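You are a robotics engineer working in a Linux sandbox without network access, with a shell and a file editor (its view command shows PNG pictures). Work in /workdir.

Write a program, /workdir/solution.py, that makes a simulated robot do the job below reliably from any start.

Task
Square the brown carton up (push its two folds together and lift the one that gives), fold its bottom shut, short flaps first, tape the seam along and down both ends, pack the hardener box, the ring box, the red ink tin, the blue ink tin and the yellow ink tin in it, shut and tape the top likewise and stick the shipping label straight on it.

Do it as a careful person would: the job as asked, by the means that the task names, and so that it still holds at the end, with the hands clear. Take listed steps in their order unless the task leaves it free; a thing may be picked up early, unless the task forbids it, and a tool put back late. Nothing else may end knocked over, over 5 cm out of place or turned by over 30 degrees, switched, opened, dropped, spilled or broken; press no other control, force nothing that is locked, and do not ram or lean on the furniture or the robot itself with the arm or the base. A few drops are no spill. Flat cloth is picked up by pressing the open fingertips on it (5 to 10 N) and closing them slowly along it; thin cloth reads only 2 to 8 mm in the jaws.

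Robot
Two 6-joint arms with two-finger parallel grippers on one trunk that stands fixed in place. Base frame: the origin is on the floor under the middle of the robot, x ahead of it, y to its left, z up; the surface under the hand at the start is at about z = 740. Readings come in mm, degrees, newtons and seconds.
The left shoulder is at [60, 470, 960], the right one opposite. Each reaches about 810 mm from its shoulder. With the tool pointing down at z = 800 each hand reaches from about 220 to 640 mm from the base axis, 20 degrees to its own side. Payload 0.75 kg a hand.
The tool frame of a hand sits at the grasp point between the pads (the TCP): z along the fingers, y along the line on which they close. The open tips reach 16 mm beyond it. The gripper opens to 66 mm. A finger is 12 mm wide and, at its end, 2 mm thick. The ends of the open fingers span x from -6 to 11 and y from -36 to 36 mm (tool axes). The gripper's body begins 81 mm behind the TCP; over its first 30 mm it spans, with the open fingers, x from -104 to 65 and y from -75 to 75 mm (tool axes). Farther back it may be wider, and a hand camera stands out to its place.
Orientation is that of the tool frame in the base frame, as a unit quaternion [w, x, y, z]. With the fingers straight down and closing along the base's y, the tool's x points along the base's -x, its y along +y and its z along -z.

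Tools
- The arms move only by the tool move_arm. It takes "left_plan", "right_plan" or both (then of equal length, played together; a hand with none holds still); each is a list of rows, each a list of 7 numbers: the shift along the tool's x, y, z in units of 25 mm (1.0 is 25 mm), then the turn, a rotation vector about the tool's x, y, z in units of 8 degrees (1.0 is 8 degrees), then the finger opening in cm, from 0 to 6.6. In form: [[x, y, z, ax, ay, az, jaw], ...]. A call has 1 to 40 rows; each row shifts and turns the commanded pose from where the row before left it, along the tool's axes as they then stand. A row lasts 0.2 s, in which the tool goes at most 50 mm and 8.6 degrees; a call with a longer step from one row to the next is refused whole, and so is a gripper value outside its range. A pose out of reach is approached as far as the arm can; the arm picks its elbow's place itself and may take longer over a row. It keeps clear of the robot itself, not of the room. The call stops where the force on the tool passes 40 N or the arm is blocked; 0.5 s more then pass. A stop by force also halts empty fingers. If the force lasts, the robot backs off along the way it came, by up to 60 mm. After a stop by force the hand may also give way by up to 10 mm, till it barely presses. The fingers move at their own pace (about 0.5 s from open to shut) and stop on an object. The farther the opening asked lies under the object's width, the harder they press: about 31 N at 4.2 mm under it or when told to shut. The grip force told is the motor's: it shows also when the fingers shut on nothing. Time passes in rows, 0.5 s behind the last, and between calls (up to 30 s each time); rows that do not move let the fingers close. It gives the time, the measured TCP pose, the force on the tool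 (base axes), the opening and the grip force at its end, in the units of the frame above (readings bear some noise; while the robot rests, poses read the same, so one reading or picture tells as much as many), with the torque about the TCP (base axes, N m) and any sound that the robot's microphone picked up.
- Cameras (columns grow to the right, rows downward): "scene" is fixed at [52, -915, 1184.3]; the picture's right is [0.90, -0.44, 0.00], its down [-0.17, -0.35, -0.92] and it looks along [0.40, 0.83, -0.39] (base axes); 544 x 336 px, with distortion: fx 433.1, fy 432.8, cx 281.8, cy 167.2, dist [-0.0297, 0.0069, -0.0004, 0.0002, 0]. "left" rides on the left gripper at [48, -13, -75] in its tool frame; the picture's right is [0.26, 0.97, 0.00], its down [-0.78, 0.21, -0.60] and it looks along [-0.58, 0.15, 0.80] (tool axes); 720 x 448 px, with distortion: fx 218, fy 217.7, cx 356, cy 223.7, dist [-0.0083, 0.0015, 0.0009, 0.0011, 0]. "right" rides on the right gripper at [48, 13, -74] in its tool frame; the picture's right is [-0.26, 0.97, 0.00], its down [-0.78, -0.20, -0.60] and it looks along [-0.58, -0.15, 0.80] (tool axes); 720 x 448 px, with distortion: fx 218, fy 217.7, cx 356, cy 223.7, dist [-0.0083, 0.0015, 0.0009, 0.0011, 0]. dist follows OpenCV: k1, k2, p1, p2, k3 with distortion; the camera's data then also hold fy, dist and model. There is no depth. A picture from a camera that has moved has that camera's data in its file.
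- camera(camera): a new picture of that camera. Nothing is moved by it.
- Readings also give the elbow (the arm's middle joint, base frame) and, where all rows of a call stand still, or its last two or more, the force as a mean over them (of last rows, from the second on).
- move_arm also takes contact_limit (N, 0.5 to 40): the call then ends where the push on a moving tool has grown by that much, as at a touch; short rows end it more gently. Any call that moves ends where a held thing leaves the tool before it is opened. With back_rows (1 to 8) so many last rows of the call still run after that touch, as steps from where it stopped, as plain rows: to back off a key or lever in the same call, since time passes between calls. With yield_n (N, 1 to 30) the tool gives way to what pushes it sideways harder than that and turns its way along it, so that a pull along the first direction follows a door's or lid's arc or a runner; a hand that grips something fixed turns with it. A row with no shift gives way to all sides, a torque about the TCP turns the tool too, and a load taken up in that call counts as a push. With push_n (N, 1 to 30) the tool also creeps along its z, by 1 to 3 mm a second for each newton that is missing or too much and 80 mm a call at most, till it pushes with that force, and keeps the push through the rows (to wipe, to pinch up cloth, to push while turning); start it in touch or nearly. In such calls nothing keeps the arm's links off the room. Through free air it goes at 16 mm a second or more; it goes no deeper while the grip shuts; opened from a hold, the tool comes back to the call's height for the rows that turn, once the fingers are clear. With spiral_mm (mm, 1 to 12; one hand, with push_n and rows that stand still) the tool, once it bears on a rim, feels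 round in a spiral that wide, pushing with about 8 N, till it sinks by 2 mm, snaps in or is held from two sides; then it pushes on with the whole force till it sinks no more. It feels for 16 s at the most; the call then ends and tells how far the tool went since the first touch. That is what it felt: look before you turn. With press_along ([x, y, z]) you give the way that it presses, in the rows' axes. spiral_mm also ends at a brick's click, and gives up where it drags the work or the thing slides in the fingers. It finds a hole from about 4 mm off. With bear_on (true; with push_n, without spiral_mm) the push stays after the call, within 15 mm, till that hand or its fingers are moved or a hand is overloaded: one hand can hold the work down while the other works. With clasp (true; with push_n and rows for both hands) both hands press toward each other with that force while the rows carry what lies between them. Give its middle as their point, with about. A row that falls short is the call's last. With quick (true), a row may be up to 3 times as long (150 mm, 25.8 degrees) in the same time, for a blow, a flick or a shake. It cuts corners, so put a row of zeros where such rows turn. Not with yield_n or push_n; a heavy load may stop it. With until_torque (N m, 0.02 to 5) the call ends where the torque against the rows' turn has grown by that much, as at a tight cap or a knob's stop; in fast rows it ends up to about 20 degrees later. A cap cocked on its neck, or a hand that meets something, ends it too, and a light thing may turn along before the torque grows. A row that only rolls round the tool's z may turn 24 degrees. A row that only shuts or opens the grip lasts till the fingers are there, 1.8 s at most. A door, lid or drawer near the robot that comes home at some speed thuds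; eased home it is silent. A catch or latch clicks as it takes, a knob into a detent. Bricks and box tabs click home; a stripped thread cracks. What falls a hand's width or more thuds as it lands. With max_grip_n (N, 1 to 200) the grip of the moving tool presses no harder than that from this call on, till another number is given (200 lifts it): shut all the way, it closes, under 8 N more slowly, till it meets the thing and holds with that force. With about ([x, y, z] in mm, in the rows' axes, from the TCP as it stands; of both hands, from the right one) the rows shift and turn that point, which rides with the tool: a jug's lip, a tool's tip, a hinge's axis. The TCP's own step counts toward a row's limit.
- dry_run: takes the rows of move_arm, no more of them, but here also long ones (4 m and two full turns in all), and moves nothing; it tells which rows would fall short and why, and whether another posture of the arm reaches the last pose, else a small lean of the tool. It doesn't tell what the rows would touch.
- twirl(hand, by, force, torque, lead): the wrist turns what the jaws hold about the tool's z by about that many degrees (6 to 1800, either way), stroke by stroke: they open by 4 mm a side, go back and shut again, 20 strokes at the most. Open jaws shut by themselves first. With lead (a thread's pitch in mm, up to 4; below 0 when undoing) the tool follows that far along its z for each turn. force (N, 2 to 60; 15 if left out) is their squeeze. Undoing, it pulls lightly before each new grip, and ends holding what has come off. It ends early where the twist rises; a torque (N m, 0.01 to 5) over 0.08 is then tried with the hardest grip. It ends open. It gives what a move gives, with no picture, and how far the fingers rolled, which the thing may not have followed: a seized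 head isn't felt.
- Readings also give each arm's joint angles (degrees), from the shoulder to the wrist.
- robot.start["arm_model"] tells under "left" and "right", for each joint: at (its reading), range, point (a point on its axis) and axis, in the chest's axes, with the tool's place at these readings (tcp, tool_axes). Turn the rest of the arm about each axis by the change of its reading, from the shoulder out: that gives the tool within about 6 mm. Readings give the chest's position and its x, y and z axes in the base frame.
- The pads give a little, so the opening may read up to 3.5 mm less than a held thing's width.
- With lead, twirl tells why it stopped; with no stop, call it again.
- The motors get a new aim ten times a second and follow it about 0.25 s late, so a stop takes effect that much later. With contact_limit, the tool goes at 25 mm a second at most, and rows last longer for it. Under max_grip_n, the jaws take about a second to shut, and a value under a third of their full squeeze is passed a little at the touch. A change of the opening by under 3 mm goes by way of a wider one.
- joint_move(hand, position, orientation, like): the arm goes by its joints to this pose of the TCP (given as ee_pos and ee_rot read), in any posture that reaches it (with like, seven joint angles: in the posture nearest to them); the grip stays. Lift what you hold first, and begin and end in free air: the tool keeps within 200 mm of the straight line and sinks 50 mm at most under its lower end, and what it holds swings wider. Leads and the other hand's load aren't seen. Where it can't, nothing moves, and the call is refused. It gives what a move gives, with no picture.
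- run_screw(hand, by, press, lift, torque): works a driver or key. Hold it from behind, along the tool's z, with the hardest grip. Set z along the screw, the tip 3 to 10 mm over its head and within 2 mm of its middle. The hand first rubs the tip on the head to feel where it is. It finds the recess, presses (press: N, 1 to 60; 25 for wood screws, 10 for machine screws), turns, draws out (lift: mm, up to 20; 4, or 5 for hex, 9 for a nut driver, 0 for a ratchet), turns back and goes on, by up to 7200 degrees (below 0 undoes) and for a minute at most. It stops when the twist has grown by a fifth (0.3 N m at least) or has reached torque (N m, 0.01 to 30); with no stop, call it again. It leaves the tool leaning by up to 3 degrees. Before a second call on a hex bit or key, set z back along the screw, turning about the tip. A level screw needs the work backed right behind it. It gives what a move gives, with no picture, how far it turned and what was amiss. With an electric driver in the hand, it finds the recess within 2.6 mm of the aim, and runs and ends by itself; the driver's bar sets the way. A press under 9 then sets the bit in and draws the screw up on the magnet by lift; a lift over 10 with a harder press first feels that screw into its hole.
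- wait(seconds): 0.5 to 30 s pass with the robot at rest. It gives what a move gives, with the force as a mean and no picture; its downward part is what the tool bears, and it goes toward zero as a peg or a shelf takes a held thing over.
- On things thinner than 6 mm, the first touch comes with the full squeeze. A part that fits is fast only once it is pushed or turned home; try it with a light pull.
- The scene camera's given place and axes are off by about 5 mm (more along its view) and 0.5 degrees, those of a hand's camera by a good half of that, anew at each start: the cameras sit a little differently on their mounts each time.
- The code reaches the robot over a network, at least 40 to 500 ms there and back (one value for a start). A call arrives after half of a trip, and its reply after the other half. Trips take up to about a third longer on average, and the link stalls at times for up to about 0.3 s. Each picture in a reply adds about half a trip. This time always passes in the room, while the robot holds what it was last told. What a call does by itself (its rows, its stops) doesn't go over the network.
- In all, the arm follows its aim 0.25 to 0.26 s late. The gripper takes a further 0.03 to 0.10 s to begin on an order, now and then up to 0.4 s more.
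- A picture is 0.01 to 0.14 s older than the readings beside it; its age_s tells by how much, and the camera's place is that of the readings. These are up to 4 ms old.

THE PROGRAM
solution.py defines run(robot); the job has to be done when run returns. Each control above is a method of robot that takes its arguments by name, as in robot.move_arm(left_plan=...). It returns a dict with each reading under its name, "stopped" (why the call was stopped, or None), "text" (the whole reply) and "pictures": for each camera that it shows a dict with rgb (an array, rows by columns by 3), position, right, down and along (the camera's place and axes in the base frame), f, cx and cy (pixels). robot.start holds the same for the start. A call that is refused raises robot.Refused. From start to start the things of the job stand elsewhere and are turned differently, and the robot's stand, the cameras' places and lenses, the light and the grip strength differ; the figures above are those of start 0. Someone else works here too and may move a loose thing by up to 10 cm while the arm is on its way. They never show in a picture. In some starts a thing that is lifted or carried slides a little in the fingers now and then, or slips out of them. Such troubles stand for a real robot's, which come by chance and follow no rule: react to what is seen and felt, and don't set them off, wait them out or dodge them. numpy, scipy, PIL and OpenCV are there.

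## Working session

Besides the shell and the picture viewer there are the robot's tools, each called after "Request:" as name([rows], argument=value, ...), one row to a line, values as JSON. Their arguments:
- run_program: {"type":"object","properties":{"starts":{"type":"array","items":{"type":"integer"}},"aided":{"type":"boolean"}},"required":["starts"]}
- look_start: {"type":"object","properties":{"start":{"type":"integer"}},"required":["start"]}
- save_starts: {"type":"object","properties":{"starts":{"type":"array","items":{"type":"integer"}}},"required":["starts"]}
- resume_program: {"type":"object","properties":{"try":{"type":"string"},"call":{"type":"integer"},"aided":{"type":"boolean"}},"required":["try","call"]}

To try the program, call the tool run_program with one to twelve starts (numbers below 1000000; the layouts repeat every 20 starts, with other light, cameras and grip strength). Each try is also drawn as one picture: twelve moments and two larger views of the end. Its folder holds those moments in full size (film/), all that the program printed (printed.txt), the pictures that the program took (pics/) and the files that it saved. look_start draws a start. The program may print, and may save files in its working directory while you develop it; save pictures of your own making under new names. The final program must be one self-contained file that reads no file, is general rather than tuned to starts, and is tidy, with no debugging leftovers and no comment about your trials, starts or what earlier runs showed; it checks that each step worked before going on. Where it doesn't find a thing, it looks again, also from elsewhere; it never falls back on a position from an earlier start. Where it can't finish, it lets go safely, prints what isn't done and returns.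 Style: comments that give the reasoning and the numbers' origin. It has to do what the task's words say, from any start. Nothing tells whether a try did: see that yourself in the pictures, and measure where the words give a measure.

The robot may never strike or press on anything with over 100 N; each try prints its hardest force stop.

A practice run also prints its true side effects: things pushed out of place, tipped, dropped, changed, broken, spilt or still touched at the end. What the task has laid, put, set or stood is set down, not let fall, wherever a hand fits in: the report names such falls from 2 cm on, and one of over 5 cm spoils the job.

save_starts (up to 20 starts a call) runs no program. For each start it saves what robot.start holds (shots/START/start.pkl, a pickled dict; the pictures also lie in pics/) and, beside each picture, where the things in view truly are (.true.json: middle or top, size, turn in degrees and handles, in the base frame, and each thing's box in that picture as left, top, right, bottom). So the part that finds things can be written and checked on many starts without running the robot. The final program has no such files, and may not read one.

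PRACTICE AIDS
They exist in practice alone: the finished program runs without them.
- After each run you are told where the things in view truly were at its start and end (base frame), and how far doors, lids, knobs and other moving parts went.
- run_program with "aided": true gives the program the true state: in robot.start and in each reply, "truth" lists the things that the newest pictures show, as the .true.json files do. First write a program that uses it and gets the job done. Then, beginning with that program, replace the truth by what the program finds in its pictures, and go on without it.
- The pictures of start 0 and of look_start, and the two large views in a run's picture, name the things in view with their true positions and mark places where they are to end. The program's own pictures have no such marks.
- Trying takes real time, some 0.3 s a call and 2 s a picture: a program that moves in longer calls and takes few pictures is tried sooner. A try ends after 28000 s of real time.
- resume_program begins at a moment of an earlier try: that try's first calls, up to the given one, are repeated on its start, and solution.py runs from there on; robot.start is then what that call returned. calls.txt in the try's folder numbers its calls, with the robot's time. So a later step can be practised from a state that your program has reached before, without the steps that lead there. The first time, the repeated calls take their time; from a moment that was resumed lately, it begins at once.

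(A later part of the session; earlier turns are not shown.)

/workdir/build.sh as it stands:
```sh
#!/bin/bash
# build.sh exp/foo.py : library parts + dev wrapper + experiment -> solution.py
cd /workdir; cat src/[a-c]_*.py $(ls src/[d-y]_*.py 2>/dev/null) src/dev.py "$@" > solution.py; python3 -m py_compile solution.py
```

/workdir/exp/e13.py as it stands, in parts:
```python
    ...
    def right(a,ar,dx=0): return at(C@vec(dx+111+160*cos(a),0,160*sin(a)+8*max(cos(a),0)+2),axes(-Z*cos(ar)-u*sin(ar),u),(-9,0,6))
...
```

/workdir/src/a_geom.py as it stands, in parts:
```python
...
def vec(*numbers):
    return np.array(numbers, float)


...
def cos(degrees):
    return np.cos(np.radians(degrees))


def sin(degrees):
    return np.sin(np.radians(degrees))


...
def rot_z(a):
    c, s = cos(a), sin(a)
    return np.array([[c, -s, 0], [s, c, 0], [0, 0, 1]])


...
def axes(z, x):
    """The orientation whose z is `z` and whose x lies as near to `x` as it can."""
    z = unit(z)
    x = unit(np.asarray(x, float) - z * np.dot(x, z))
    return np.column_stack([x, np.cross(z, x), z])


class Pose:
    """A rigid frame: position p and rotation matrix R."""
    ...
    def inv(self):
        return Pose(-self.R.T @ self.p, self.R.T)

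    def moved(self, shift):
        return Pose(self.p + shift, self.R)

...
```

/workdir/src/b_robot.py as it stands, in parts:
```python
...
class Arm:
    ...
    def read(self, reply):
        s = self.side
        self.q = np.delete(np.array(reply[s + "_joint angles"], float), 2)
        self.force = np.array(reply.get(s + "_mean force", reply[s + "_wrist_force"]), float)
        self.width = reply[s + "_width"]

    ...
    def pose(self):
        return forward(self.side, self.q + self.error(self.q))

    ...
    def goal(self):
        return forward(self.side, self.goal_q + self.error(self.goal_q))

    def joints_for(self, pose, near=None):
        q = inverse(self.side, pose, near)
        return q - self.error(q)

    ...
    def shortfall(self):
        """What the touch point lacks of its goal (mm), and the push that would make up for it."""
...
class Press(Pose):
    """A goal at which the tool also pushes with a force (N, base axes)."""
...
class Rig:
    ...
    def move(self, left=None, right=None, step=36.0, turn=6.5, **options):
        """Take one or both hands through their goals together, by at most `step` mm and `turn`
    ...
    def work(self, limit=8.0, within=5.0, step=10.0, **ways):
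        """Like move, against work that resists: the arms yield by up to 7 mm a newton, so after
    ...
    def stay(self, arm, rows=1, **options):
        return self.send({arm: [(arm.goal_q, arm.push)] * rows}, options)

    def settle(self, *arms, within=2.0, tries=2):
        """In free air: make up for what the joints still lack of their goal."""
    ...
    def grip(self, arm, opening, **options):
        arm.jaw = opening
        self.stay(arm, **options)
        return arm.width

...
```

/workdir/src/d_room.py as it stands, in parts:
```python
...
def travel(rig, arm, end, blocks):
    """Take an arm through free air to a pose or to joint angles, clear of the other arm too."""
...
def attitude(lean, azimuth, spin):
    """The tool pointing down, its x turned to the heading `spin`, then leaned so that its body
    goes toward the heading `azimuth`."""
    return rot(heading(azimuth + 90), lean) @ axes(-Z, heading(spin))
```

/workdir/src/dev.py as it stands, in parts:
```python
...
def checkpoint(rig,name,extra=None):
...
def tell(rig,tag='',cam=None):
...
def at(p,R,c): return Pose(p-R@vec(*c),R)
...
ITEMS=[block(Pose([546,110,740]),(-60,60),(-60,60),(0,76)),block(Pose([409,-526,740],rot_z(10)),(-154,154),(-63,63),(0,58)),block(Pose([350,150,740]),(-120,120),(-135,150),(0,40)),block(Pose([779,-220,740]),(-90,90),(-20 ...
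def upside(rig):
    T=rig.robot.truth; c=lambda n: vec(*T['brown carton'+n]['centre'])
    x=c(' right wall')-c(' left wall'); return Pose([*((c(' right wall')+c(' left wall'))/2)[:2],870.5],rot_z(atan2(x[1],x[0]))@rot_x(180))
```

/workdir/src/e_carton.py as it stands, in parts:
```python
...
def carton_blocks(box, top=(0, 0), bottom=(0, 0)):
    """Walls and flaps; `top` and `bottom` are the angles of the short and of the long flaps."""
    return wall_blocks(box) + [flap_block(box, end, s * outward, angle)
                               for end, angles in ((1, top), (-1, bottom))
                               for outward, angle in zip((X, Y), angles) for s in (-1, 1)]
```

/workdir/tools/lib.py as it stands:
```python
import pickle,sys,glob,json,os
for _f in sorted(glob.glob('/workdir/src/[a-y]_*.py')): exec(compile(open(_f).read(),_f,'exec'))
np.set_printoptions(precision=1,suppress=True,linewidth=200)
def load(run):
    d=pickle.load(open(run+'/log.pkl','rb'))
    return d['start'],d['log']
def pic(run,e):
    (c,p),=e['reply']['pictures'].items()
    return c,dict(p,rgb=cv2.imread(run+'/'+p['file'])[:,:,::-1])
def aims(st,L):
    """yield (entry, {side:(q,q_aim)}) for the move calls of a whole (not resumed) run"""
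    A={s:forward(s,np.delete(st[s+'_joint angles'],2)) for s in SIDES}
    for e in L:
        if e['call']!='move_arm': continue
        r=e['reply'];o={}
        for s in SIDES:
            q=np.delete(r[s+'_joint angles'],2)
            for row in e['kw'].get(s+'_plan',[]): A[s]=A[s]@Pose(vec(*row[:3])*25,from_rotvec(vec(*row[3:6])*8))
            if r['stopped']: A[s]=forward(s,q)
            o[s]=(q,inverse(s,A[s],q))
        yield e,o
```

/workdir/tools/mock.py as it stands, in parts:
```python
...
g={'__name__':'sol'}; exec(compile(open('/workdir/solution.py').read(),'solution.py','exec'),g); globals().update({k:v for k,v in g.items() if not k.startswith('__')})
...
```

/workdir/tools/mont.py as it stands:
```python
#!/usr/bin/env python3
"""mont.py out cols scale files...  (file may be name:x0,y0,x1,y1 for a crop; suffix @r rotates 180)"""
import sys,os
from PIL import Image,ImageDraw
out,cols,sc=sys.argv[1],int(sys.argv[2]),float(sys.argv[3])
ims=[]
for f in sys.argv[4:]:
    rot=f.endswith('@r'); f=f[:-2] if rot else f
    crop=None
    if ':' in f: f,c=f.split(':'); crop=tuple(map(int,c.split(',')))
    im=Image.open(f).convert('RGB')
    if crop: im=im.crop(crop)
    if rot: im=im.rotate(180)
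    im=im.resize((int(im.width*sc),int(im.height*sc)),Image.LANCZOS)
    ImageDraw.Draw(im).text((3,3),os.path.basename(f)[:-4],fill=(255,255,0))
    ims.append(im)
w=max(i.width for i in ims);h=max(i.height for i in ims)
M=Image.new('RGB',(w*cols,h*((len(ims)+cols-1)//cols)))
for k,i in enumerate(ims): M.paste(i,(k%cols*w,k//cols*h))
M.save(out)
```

Request:
resume_program(try="031_start4", call=164, aided=true)

```text
start 4: the program ran to its end; ended at 248 s after 30 calls; force stops 0; side effects: none; picture: runs/034_start4/film.png
truly, at the start (base frame, mm): brown carton middle [380.0, -120.0, 742.0], turned -90.0 degrees; hardener box middle [410.0, 270.0, 756.0], turned -79.0 degrees; brown carton inside top [335.0, -120.0, 823.0], turned -90.0 degrees; ring box middle [417.0, 52.0, 752.0], turned -160.0 degrees; ink tin middle [311.0, 64.0, 760.0], turned -128.0 degrees; ink tin middle [278.0, 140.0, 760.0], turned -2.0 degrees; ink tin middle [495.0, 233.0, 760.0], turned 157.0 degrees; shipping label middle [520.0, 110.0, 815.0], turned -90.0 degrees; brown carton left bottom flap middle [293.0, -90.0, 748.0], turned to 0.0 degrees (shut 90.0, open 0.0); brown carton left wall middle [380.0, -90.0, 748.0], turned to 2.0 degrees (shut 90.0, open 0.0); brown carton front bottom flap middle [289.0, -120.0, 742.0], turned to 0.0 degrees (shut 90.0, open 0.0); brown carton left top flap middle [467.0, -90.0, 748.0], turned to 0.0 degrees (shut 90.0, open 0.0); brown carton back bottom flap middle [289.0, -280.0, 751.0], turned to 0.0 degrees (shut 90.0, open 0.0); brown carton front top flap middle [471.0, -120.0, 742.0], turned to 0.0 degrees (shut 90.0, open 0.0); brown carton back wall middle [380.0, -280.0, 751.0], turned to 178.0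 degrees (shut 90.0, open 0.0); brown carton right bottom flap middle [293.0, -310.0, 745.0], turned to -0.0 degrees (shut 90.0, open 0.0)
truly, at the end (base frame, mm): brown carton middle [287.0, -165.0, 871.0], turned -75.0 degrees; hardener box middle [410.0, 270.0, 756.0], turned -79.0 degrees; ring box middle [416.0, 54.0, 752.0], turned -161.0 degrees; ink tin middle [315.0, 79.0, 760.0], turned -163.0 degrees; ink tin middle [278.0, 140.0, 760.0], turned -2.0 degrees; ink tin middle [495.0, 233.0, 760.0], turned 157.0 degrees; shipping label middle [520.0, 110.0, 815.0], turned -90.0 degrees; brown carton front bottom flap middle [316.0, -156.0, 949.0], turned to 48.4 degrees (shut 90.0, open 0.0); brown carton back bottom flap middle [414.0, -127.0, 949.0], turned to 48.9 degrees (shut 90.0, open 0.0); brown carton left bottom flap middle [347.0, -73.0, 915.0], turned to 94.2 degrees (shut 90.0, open 0.0); brown carton right bottom flap middle [384.0, -211.0, 920.0], turned to 88.0 degrees (shut 90.0, open 0.0); brown carton back wall middle [444.0, -119.0, 871.0], turned to 89.4 degrees (shut 90.0, open 0.0); brown carton left wall middle [335.0, -34.0, 871.0], turned to 90.6 degrees (shut 90.0, open 0.0); brown carton right wall middle [395.0, -250.0, 871.0], turned to 90.6 degrees (shut 90.0, open 0.0); brown carton front top flap middle [287.0, -164.0, 780.0], turned to 1.4 degrees (shut 90.0, open 0.0); brown carton back top flap middle [443.0, -119.0, 780.0], turned to 1.4 degrees (shut 90.0, open 0.0)
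truly, parts that move: brown carton left bottom flap turns from 90 (shut) to 0 (open) degrees: 0 at the start, 0 to 94.3 on the way, 94.2 at the end; brown carton left wall turns from 90 (shut) to 0 (open) degrees: 2 at the start, 2 to 92.3 on the way, 90.6 at the end; brown carton front bottom flap turns from 90 (shut) to 0 (open) degrees: 0 at the start, -1.4 to 90.3 on the way, 48.4 at the end; brown carton left top flap turns from 90 (shut) to 0 (open) degrees: 0 at the start, 0 to 0 on the way, 0 at the end; brown carton back bottom flap turns from 90 (shut) to 0 (open) degrees: 0 at the start, -1.3 to 90.3 on the way, 48.9 at the end; brown carton front top flap turns from 90 (shut) to 0 (open) degrees: 0 at the start, 0 to 8.3 on the way, 1.4 at the end; brown carton back wall turns from 90 (shut) to 0 (open) degrees: 178 at the start, 87.7 to 178 on the way, 89.4 at the end; brown carton right bottom flap turns from 90 (shut) to 0 (open) degrees: -0 at the start, -0 to 90.1 on the way, 88 at the end
[ 372.  -140.5  870.5] [ 0.3 -0.9  0. ] [ 0.9  0.3 -0. ]
[170] ready: L err[-0.4  0.1 -2.8] F[ 0. -2. -2.] w0 R err[-0.3 -0.5 -4.5] F[ 3.  2. -1.] w0 | C[294, -166, 871] y-69 t90 W 88/88 B 94 88 -1 -1 T 0? -0? 0 1
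[  83.6   41.4   57.5  -52.7   47.7 -114.6] [ 27.2  42.7  44.4  36.9  95.6 -89.7]
   work 4.164572477537497 {'left': array([ 0.2, -0.2,  0.9]), 'right': array([-0.2,  0.6,  0.3])}
   work 3.6902015800972126 {'left': array([ 0.1, -0.1,  1.7]), 'right': array([-0.1,  1.3,  0.6])}
   work 7.769086437850738 {'left': array([1. , 0.3, 1.8]), 'right': array([-0.5,  1.3,  0.5])}
   work 7.086371602547752 {'left': array([1.8, 0.5, 2.2]), 'right': array([-0.8,  1.5,  0.3])}
   work 5.11984655194027 {'left': array([2.4, 0.8, 2.2]), 'right': array([-1.1,  1.8,  0.1])}
   work 5.493790778500883 {'left': array([3. , 0.9, 1.5]), 'right': array([-1.2,  1.7, -0.4])}
   work 3.9164229910039627 {'left': array([2.6, 0.7, 1. ]), 'right': array([-0.9,  1.9, -0.8])}
   work 9.246752060623777 {'left': array([ 2.3, -0.1, -0.7]), 'right': array([-0.3,  2.1, -1.7])}
   work 9.394048954994545 {'left': array([ 1.5, -0.6, -1.7]), 'right': array([ 0.3,  2.2, -2.2])}
   work 8.92126397276752 {'left': array([ 0.6, -1.2, -2.6]), 'right': array([ 0.8,  2.1, -2.3])}
   work 6.611642449640359 {'left': array([ 0.4, -1.3, -1.2]), 'right': array([ 0.8,  1.9, -3.1])}
   work 8.359388902902614 {'left': array([ 0.2, -2. ,  0.3]), 'right': array([ 0.9,  1.8, -3.7])}
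   work 8.387483727265106 {'left': array([-0.1, -2.7,  1.7]), 'right': array([ 1.2,  1.9, -4.2])}
   work 5.797178160137391 {'left': array([ 0.3, -2.6,  0.7]), 'right': array([ 1.6,  2. , -4.5])}
   work 3.270994926526548 {'left': array([ 0.7, -2.4,  0.5]), 'right': array([ 2.2,  2. , -4.4])}
   work 5.189216082405123 {'left': array([ 1.2, -2.1,  0.2]), 'right': array([ 2.5,  1.8, -4.4])}
   work 1.8282408875698808 {'left': array([ 1.1, -2.2,  0.4]), 'right': array([ 2.8,  1.6, -4.1])}
[189] shut: L err[ 1.2  0.9 -1.1] F[ 0. -3.  6.] w0 R err[-1.3  1.  -0.8] F[-0. -1. 11.] w0 | C[284, -165, 871] y-74 t90 W 91/91 B 94 90 90 90 T 0? -0? 6 1
CHECKPOINT long call 190 t=244.6
[193] back: L err[-0.6  0.6 -1.7] F[-1.  2. -2.] w0 R err[-1.6 -0.7  1.7] F[-6. -3. -1.] w0 | C[287, -165, 871] y-75 t90 W 91/91 B 94 88 48 49 T 0? -0? 1 1
CHECKPOINT folded call 194 t=247.9
```

```bash
cd /workdir; ls runs/013_start4 runs/011_start4 runs/010_start4 | head -90 | tr '\n' ' '; tools/mont.py tmp/m.png 2 1.0 tmp/g003.png tmp/g005.png runs/013_start4/c00[5-9]_right.png
```

```text
runs/010_start4: c004_right.png c008_right.png c010_right.png c013_right.png c014_scene.png c019_left.png c020_right.png c021_scene.png calls.txt ck_hover.pkl ck_lift.pkl film film.png log.pkl pics printed.txt solution.py  runs/011_start4: c007_right.png c009_right.png c010_scene.png calls.txt film film.png log.pkl pics printed.txt solution.py  runs/013_start4: c007_right.png c009_right.png c010_scene.png c016_left.png c017_right.png c018_scene.png c021_left.png c022_scene.png c024_left.png c025_scene.png c027_left.png c028_scene.png c030_left.png c031_scene.png c034_left.png c035_scene.png c037_left.png c038_scene.png c040_left.png c041_scene.png c043_left.png c044_scene.png c046_left.png c047_scene.png calls.txt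 ck_hover.pkl ck_laid.pkl film film.png log.pkl pics printed.txt solution.py 
```

View /workdir/tmp/m.png

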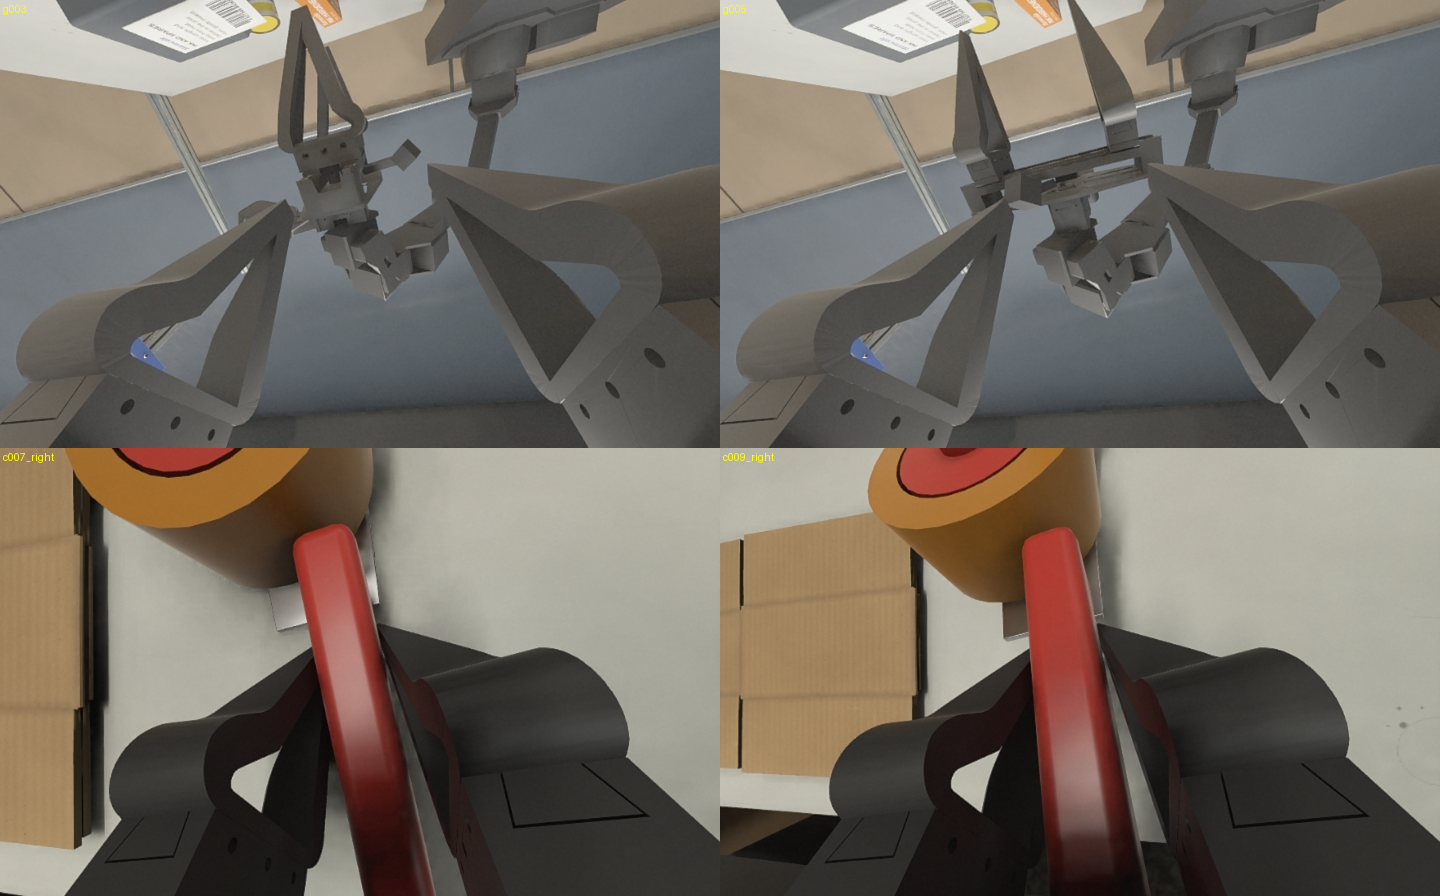

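```bash
cd /workdir && tools/mont.py tmp/m.png 3 0.8 runs/013_start4/c016_left.png runs/013_start4/c030_left.png runs/013_start4/c018_scene.png runs/013_start4/c017_right.png runs/004_start0/c022_right.png runs/004_start0/c025_right.png
```

```text
(no output)
```

View /workdir/tmp/m.png

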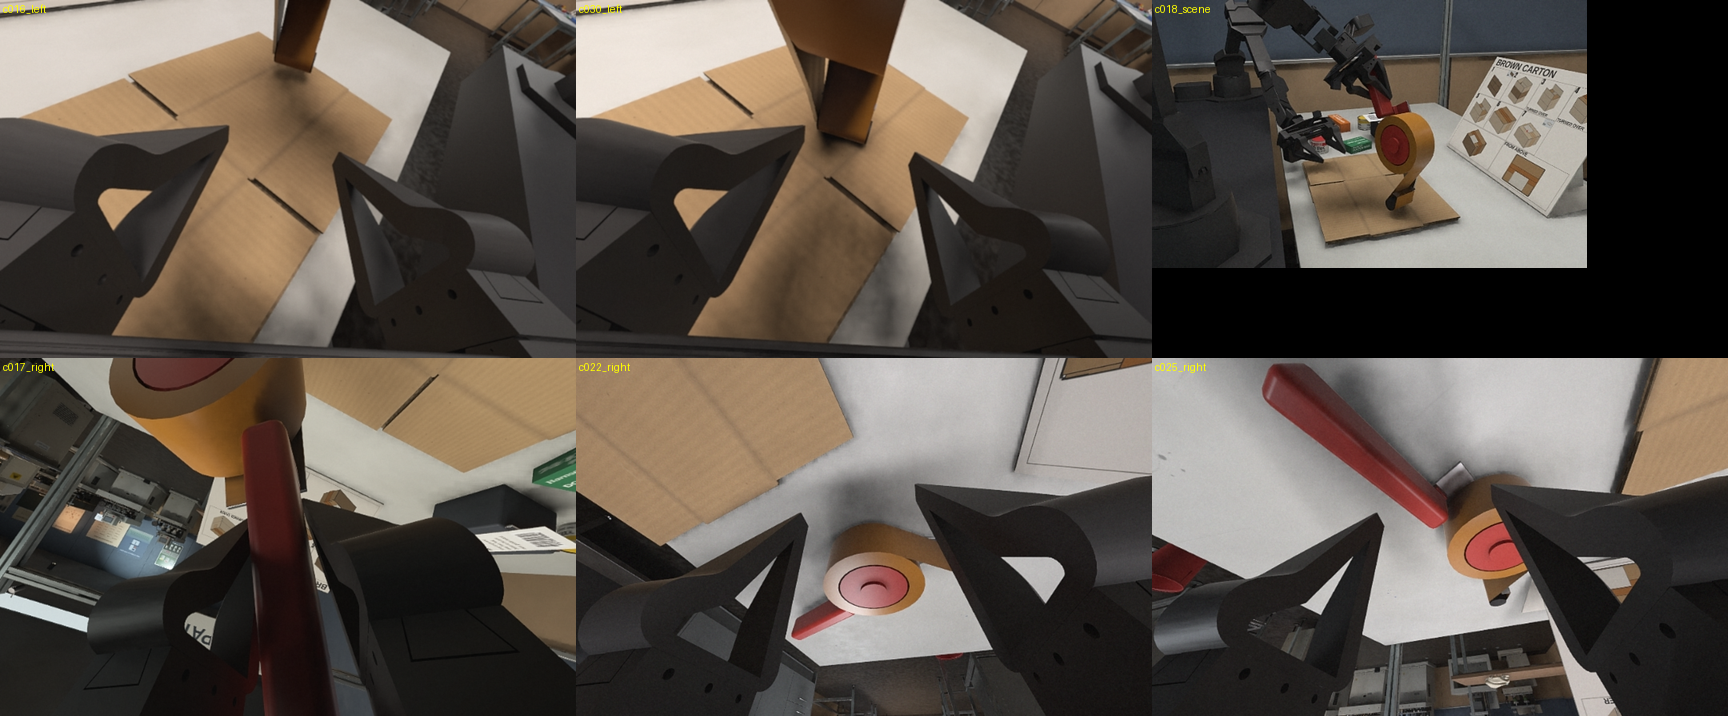

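```bash
cd /workdir && cat >> src/dev.py <<'EOF'
def gun(p,l,phi):
    xg=-(l*cos(phi)+Z*sin(phi)); n=np.cross(l,-Z)
    return Pose(p,axes(n,xg))
def gshow(rig,tag,grasp,cams='scene'):
    tell(rig,tag,cams); g=rig.robot.truth['red tape gun']; print('      gun',g['centre'],g['tilt'],'err',vec(*g['centre'])-(rig.right.pose@grasp.inv())@vec(-141.5,50.5,0),[t for t in rig.robot.fresh if 'tape' in t['name'] and 'gun' not in t['name']])
GUN_BALLS=np.array([(0,0,z,14) for z in (-14,14)]+[(-35,15,-10,25),(-105.5,58.5,0,60)]+[(x,33.5,0,20) for x in (-185,-215,-245,-278)],float)
def held_gun(grasp): return np.column_stack([grasp.inv()@GUN_BALLS[:,:3],GUN_BALLS[:,3]])
EOF
cat > exp/e25.py <<'EOF'

RESUME='034_start4/ck_folded.pkl'
def main(rig,st):
    L,R=rig.left,rig.right
    B=upside(rig); u=B.R[:,0]; l=-u; az=B.yaw+180; box=carton_blocks(B,bottom=(90,49))
    rig.move(left=L.goal.moved(Z*30),right=R.goal.moved(Z*30))
    G=Pose([409,-526,769],rot_z(10))@Pose([141.5,-50.5,0])
    tau=38; grasp=Pose([-203,33.5,-7],axes(-Z*cos(tau)+X*sin(tau),X)); P=G@grasp
    R.jaw=50; travel(rig,R,P.moved(Z*70),box+ITEMS); rig.settle(R)
    rig.move(right=P,step=12); rig.settle(R); rig.grip(R,0); gshow(rig,'grip',grasp,'right')
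    tau=53; grasp=Pose([-203,33.5,-7],axes(-Z*cos(tau)+X*sin(tau),X))
    R.load,R.load_point=4,grasp.inv()@vec(-120,45,0); R.touch_point=grasp.inv().p
    rig.move(right=P.moved(Z*80),step=10); rig.move(right=P.moved(Z*150)); R.held=held_gun(grasp)
    L.jaw=66; hold=lambda h: at(B.p+l*70+Z*(52.5+h),attitude(33,az,az),(6,0,16))
    travel(rig,L,hold(70),box+ITEMS); rig.settle(L)
    E=B.p+u*113.75+Z*52.3
    P=gun(E+u*40-Z*60,l,105)@grasp; print(R.joints_for(P))
    travel(rig,R,P,box+[ITEMS[0],ITEMS[2],ITEMS[3]]); rig.settle(R); gshow(rig,'hover',grasp,'scene left right')
    checkpoint(rig,'hover')
    rig.work(left=[Press(hold(h),-F*Z) for h,F in ((40,2),(20,7),(0,15))]); gshow(rig,'held',grasp,'scene left')
    checkpoint(rig,'held')
    B=upside(rig); E=B.p+u*113.75+Z*52.3
    rig.move(right=[gun(E+u*13-Z*60,l,105)@grasp,Press(gun(E+u*12-Z*60,l,105)@grasp,5*l)],step=6); gshow(rig,'press',grasp)
    rig.move(right=Press(gun(E+u*12-Z*5,l,105)@grasp,5*l),step=6); gshow(rig,'up',grasp)
    rig.move(right=[Press(gun(E+12*(u*cos(a)+Z*sin(a)),l,105)@grasp,-5*(u*cos(a)+Z*sin(a))) for a in (0,30,60,90)],step=6); gshow(rig,'edge',grasp)
    rig.move(right=Press(gun(E+12*Z+l*60,l,105)@grasp,-5*Z),step=6); gshow(rig,'top',grasp,'scene left right')
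    checkpoint(rig,'top')
EOF
./build.sh exp/e25.py && tools/mock.py | grep -v work
```

```text
      gun [409.0, -526.0, 769.0] 0 err [-2.3  2.8  1.8] []
[  5.  -14.9 116.6  26.8  47.3 -17. ]
      gun [409.0, -526.0, 769.0] 0 err [ -19.5 -155.8 -212.5] []
CHECKPOINT hover call 211 t=40.60000000000001
      gun [409.0, -526.0, 769.0] 0 err [ -19.5 -155.8 -212.5] []
CHECKPOINT held call 218 t=48.40000000000001
      gun [409.0, -526.0, 769.0] 0 err [  -6.9 -194.7 -220.9] []
      gun [409.0, -526.0, 769.0] 0 err [  -9.4 -196.  -283.2] []
      gun [409.0, -526.0, 769.0] 0 err [ -11.2 -192.  -292.7] []
      gun [409.0, -526.0, 769.0] 0 err [   3.1 -251.3 -284.2] []
CHECKPOINT top call 222 t=57.80000000000001
mock: robot time 58 s, cpu 0.2 s
```

Request:
resume_program(try="034_start4", call=194, aided=true)

```text
start 4: the program ran to its end; ended at 301 s after 38 calls; force stops 0; side effects: sp carton back bottom is still touched; sp carton front bottom is still touched; sp gun is still touched; picture: runs/035_start4/film.png
truly, at the start (base frame, mm): brown carton middle [380.0, -120.0, 742.0], turned -90.0 degrees; hardener box middle [410.0, 270.0, 756.0], turned -79.0 degrees; brown carton inside top [335.0, -120.0, 823.0], turned -90.0 degrees; ring box middle [417.0, 52.0, 752.0], turned -160.0 degrees; ink tin middle [311.0, 64.0, 760.0], turned -128.0 degrees; ink tin middle [278.0, 140.0, 760.0], turned -2.0 degrees; ink tin middle [495.0, 233.0, 760.0], turned 157.0 degrees; shipping label middle [520.0, 110.0, 815.0], turned -90.0 degrees; brown carton left bottom flap middle [293.0, -90.0, 748.0], turned to 0.0 degrees (shut 90.0, open 0.0); brown carton left wall middle [380.0, -90.0, 748.0], turned to 2.0 degrees (shut 90.0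, open 0.0); brown carton front bottom flap middle [289.0, -120.0, 742.0], turned to 0.0 degrees (shut 90.0, open 0.0); brown carton left top flap middle [467.0, -90.0, 748.0], turned to 0.0 degrees (shut 90.0, open 0.0); brown carton back bottom flap middle [289.0, -280.0, 751.0], turned to 0.0 degrees (shut 90.0, open 0.0); brown carton front top flap middle [471.0, -120.0, 742.0], turned to 0.0 degrees (shut 90.0, open 0.0); brown carton back wall middle [380.0, -280.0, 751.0], turned to 178.0 degrees (shut 90.0, open 0.0); brown carton right bottom flap middle [293.0, -310.0, 745.0], turned to -0.0 degrees (shut 90.0, open 0.0)
truly, at the end (base frame, mm): brown carton middle [289.0, -164.0, 871.0], turned -74.0 degrees; brown carton inside top [368.0, -142.0, 916.0], turned -74.0 degrees; ink tin middle [278.0, 140.0, 760.0], turned -2.0 degrees; shipping label middle [520.0, 110.0, 815.0], turned -90.0 degrees; brown carton left bottom flap middle [349.0, -72.0, 915.0], turned to 94.1 degrees (shut 90.0, open 0.0); brown carton left wall middle [338.0, -33.0, 871.0], turned to 90.5 degrees (shut 90.0, open 0.0); brown carton front bottom flap middle [328.0, -153.0, 922.0], turned to 90.4 degrees (shut 90.0, open 0.0); brown carton back bottom flap middle [407.0, -129.0, 922.0], turned to 90.5 degrees (shut 90.0, open 0.0); red tape gun middle [420.0, -316.0, 1048.0], turned 48.0 degrees; brown carton back wall middle [446.0, -118.0, 871.0], turned to 89.5 degrees (shut 90.0, open 0.0); brown carton right bottom flap middle [386.0, -210.0, 916.0], turned to 92.7 degrees (shut 90.0, open 0.0); brown carton left top flap middle [338.0, -33.0, 784.0], turned to 0.0 degrees (shut 90.0, open 0.0); brown carton front top flap middle [289.0, -164.0, 780.0], turned to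 -0.5 degrees (shut 90.0, open 0.0); brown carton right wall middle [398.0, -249.0, 871.0], turned to 90.5 degrees (shut 90.0, open 0.0); brown carton right top flap middle [398.0, -249.0, 784.0], turned to -0.2 degrees (shut 90.0, open 0.0); label feeder middle [546.0, 110.0, 777.0], turned -90.0 degrees
truly, parts that move: brown carton left bottom flap turns from 90 (shut) to 0 (open) degrees: 0 at the start, 0 to 94.3 on the way, 94.1 at the end; brown carton left wall turns from 90 (shut) to 0 (open) degrees: 2 at the start, 2 to 92.3 on the way, 90.5 at the end; brown carton front bottom flap turns from 90 (shut) to 0 (open) degrees: 0 at the start, -1.4 to 90.4 on the way, 90.4 at the end; brown carton left top flap turns from 90 (shut) to 0 (open) degrees: 0 at the start, 0 to 0 on the way, 0 at the end; brown carton back bottom flap turns from 90 (shut) to 0 (open) degrees: 0 at the start, -1.3 to 90.5 on the way, 90.5 at the end; brown carton front top flap turns from 90 (shut) to 0 (open) degrees: 0 at the start, -0.5 to 8.3 on the way, -0.5 at the end; brown carton back wall turns from 90 (shut) to 0 (open) degrees: 178 at the start, 87.7 to 178 on the way, 89.5 at the end; brown carton right bottom flap turns from 90 (shut) to 0 (open) degrees: -0 at the start, -0 to 92.7 on the way, 92.7 at the end
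[204] grip: L err[-2.  -1.   4.8] F[ 0. -1. -1.] w0 R err[-0.1  0.6  1.6] F[ 1. -1. -1.] w22 | C[287, -165, 871] y-75 t90 W 91/91 B 94 88 48 49 T 0? -0? 1 1?
      gun [409.0, -528.0, 769.0] 0 err [ 0.2 -2.8 -1.5] []
[  5.  -14.9 116.6  26.8  47.3 -17. ]
[214] hover: L err[-0.5  1.  -2.9] F[ 0. -0.  2.] w66 R err[ 0.5 -1.4  2.4] F[-3. -1. -7.] w22 | C[287, -165, 871] y-75 t90 W 91/91 B 94 88 48 49 T 0? -0 1 1
      gun [429.0, -374.0, 983.0] 95 err [-1.2 -0.  -5.7] []
CHECKPOINT hover call 215 t=286.1
   work 0.7483870227049132 {'left': array([ 0.2, -0.4,  0. ])}
   work 2.8452773116838683 {'left': array([ 0. , -0.3,  0.7])}
   work 3.6721930330708146 {'left': array([-0.4, -0.4,  0.2])}
[220] held: L err[2.9 1.  1.9] F[-1.  2. 23.] w65 R err[ 1.3 -1.6  3.7] F[-3. -1. -6.] w22 | C[289, -164, 871] y-74 t90 W 91/91 B 94 92 90 90 T 0 -0 -0 3?
      gun [429.0, -374.0, 984.0] 95 err [-2.2  0.2 -6. ] []
CHECKPOINT held call 221 t=290.4
[223] press: L err[2.5 1.2 1.3] F[-1.  4. 24.] w65 R err[1.  2.1 3.8] F[ 5. -3. -2.] w22 | C[289, -164, 871] y-74 t90 W 90/90 B 94 93 90 90 T 0 -0 -0 3?
      gun [424.0, -342.0, 984.0] 95 err [-1.1 -0.1 -6.1] []
[225] up: L err[2.7 1.  1.5] F[-2.  4. 22.] w65 R err[-2.2  2.5  2.2] F[ 2. -3. -7.] w22 | C[289, -164, 871] y-74 t90 W 90/90 B 94 93 90 90 T 0 -0 -0 3?
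      gun [420.0, -342.0, 1039.0] 94 err [-1.5 -0.5 -4.5] []
[227] edge: L err[2.7 1.  1.5] F[-1.  4. 23.] w65 R err[-0.9 -4.5 -1.1] F[-1. -2. -7.] w22 | C[289, -164, 871] y-74 t90 W 90/90 B 94 93 90 90 T 0 -0 -0 3?
      gun [419.0, -339.0, 1052.0] 94 err [-0.9 -0.7 -5.2] []
[228] heard rip
[231] top: L err[2.5 1.3 1.8] F[-2.  5. 23.] w65 R err[ 12.7 -29.2  -5.7] F[ -1. -13.  -5.] w24 | C[289, -164, 871] y-74 t90 W 90/90 B 94 93 90 90 T 0 -0 -0 3?
      gun [419.0, -316.0, 1048.0] 94 err [ 0.3 -6.6 -5. ] []
CHECKPOINT top call 232 t=300.9
```

```bash
cd /workdir; python3 - <<'EOF'
exec(open('/workdir/tools/lib.py').read())
st,L=load('/workdir/runs/035_start4')
for e in L:
    if e['n']==228: print(e['reply']['text']); print({k:v for k,v in e['reply'].items() if k not in('text','truth')})
print({t['name'] for e in L for t in e['reply'].get('truth',[])})
EOF
tools/mont.py tmp/m.png 3 2.2 runs/035_start4/c{214,223,225,227,229}_scene.png:170,20,400,240
```

```text
time: 299.6
left_ee_pos: [344.3, -71.9, 938.1]
left_ee_rot: [0.23, 0.606, 0.746, -0.153]
left_wrist_force: [-1.5, 4.7, 23.4]
left_torque: [0.11, -0.21, 0.09]
left_width: 65.0
left_grip_force: 0.1
left_joint angles: [60.2, 33.7, 0.0, 69.6, 9.2, 45.7, -22.6]
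left_elbow: [167.9, 282.2, 1176.1]
right_ee_pos: [421.4, -305.4, 1113.3]
right_ee_rot: [0.29, -0.077, 0.946, 0.126]
right_wrist_force: [-1.1, -12.8, -5.2]
right_torque: [-1.83, -0.33, -0.03]
right_width: 23.7
right_grip_force: 30.6
right_joint angles: [22.9, -15.3, 0.0, 103.8, 3.7, 55.0, 12.5]
right_elbow: [40.0, -479.0, 1265.0]
right joints allow a turn about the tool's z of: [160.0, -190.0]
chest position: [-0.3, -0.1, 959.8]
chest axes: [[1.0, 0.0, 0.0003], [0.0, 1.0, 0.0], [-0.0003, 0.0, 1.0]]
heard: rip
stops so far: 3, the hardest at 50 N
{'stopped': None, 'time': 299.6, 'left_ee_pos': [344.3, -71.9, 938.1], 'left_ee_rot': [0.23, 0.606, 0.746, -0.153], 'left_wrist_force': [-1.5, 4.7, 23.4], 'left_torque': [0.11, -0.21, 0.09], 'left_width': 65.0, 'left_grip_force': 0.1, 'left_joint angles': [60.2, 33.7, 0.0, 69.6, 9.2, 45.7, -22.6], 'left_elbow': [167.9, 282.2, 1176.1], 'right_ee_pos': [421.4, -305.4, 1113.3], 'right_ee_rot': [0.29, -0.077, 0.946, 0.126], 'right_wrist_force': [-1.1, -12.8, -5.2], 'right_torque': [-1.83, -0.33, -0.03], 'right_width': 23.7, 'right_grip_force': 30.6, 'right_joint angles': [22.9, -15.3, 0.0, 103.8, 3.7, 55.0, 12.5], 'right_elbow': [40.0, -479.0, 1265.0], "right joints allow a turn about the tool's z of": [160.0, -190.0], 'chest position': [-0.3, -0.1, 959.8], 'chest axes': [[1.0, 0.0, 0.0003], [0.0, 1.0, 0.0], [-0.0003, 0.0, 1.0]], 'heard': 'rip', 'stops so far': '3, the hardest at 50 N', 'pictures': {}}
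{'brown carton right bottom flap', 'brown carton left bottom flap', 'hardener box', 'brown carton front bottom flap', 'brown carton front top flap', 'brown carton back top flap', 'red tape gun', 'brown carton right top flap', 'brown carton back wall', 'carton leaflet', 'brown carton inside', 'label feeder', 'brown carton left top flap', 'brown carton right wall', 'brown carton', 'brown carton left wall', 'shipping label', 'ring box', 'ink tin', 'brown carton back bottom flap'}Traceback (most recent call last):
  File "/workdir/tools/mont.py", line 11, in <module>
    im=Image.open(f).convert('RGB')
       ~~~~~~~~~~^^^
    fp = builtins.open(filename, "rb")
FileNotFoundError: [Errno 2] No such file or directory: 'runs/035_start4/c214_scene.png'
```

View /workdir/tmp/m.png

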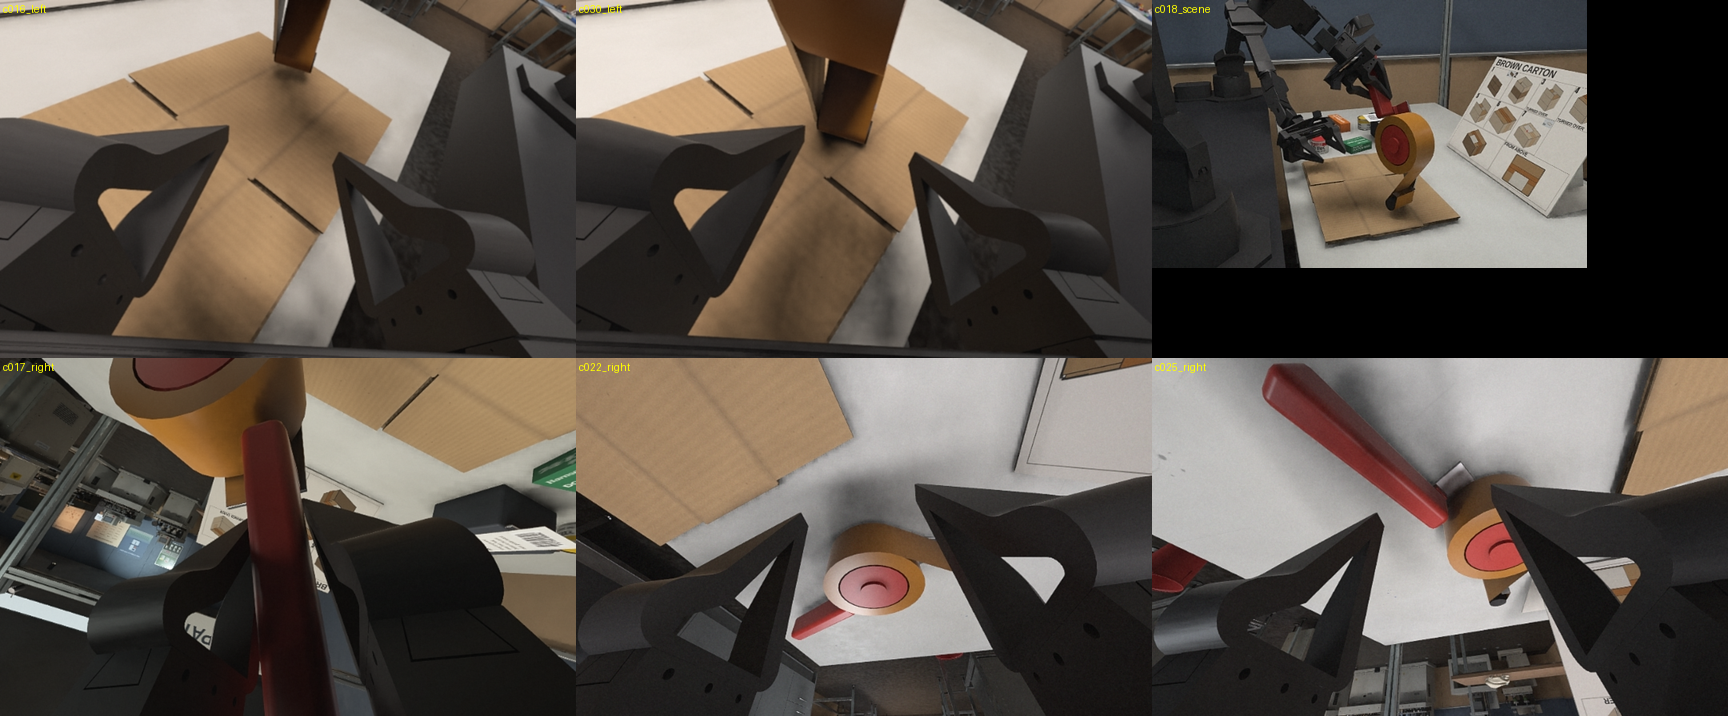

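```bash
cd /workdir && tools/mont.py tmp/m.png 3 2.2 runs/035_start4/c{212,223,225,227,229}_scene.png:170,20,400,240 runs/035_start4/c230_left.png:240,0,470,220
```

```text
(no output)
```

View /workdir/tmp/m.png

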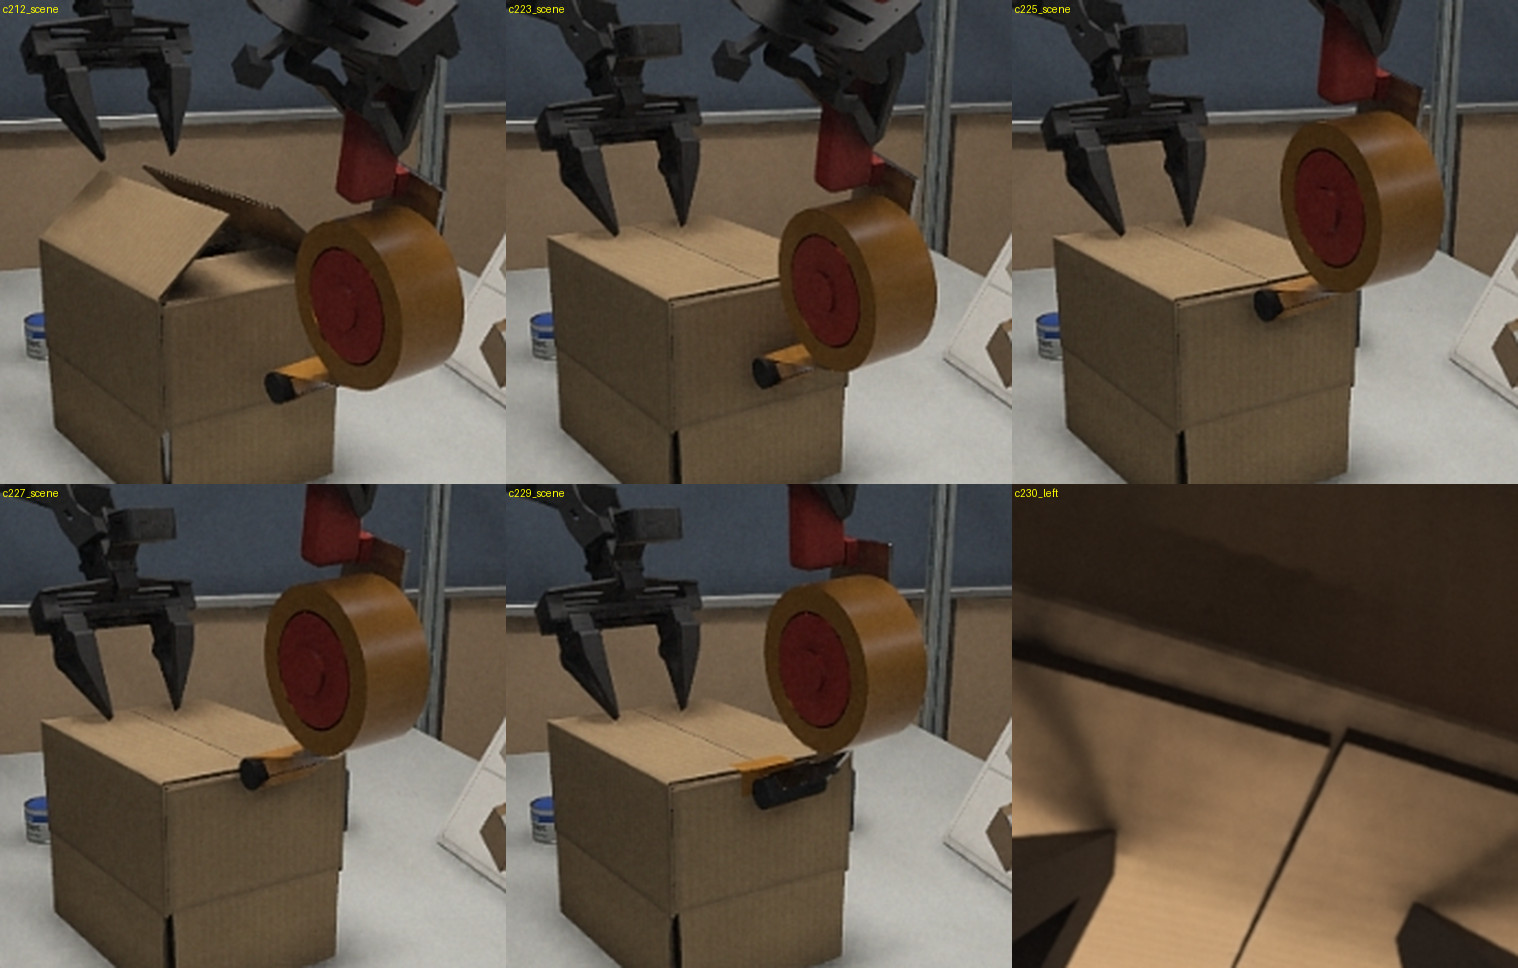

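```bash
cd /workdir && cat > exp/e26.py <<'EOF'

RESUME='035_start4/ck_held.pkl'
def main(rig,st):
    L,R=rig.left,rig.right
    B=upside(rig); u=B.R[:,0]; l=-u; E=B.p+u*113.75+Z*52.3
    tau=58; grasp=Pose([-208.7,33.5,-13.5],axes(-Z*cos(tau)+X*sin(tau),X)); R.touch_point=grasp.inv().p
    rig.move(right=gun(E+u*20-Z*80,l,100)@grasp,step=10); rig.settle(R)
    z=-80
    for F in (3,6,9,12):
        rig.move(right=Press(gun(E+u*12+Z*z,l,100)@grasp,F*l),step=6); rig.stay(R,5); z+=15
        rig.move(right=Press(gun(E+u*12+Z*z,l,100)@grasp,F*l),step=6); gshow(rig,f'F{F}',grasp); print('      lack',R.shortfall())
    checkpoint(rig,'wall')
    rig.move(right=Press(gun(E+u*12+Z*0,l,100)@grasp,4*l),step=6); gshow(rig,'up',grasp); print('      lack',R.shortfall())
    rig.move(right=gun(E+u*12+Z*30,l,100)@grasp,step=6); gshow(rig,'free',grasp); print('      lack',R.shortfall())
    checkpoint(rig,'free')
EOF
./build.sh exp/e26.py && tools/mock.py | tail -1
```

```text
mock: robot time 24 s, cpu 0.1 s
```

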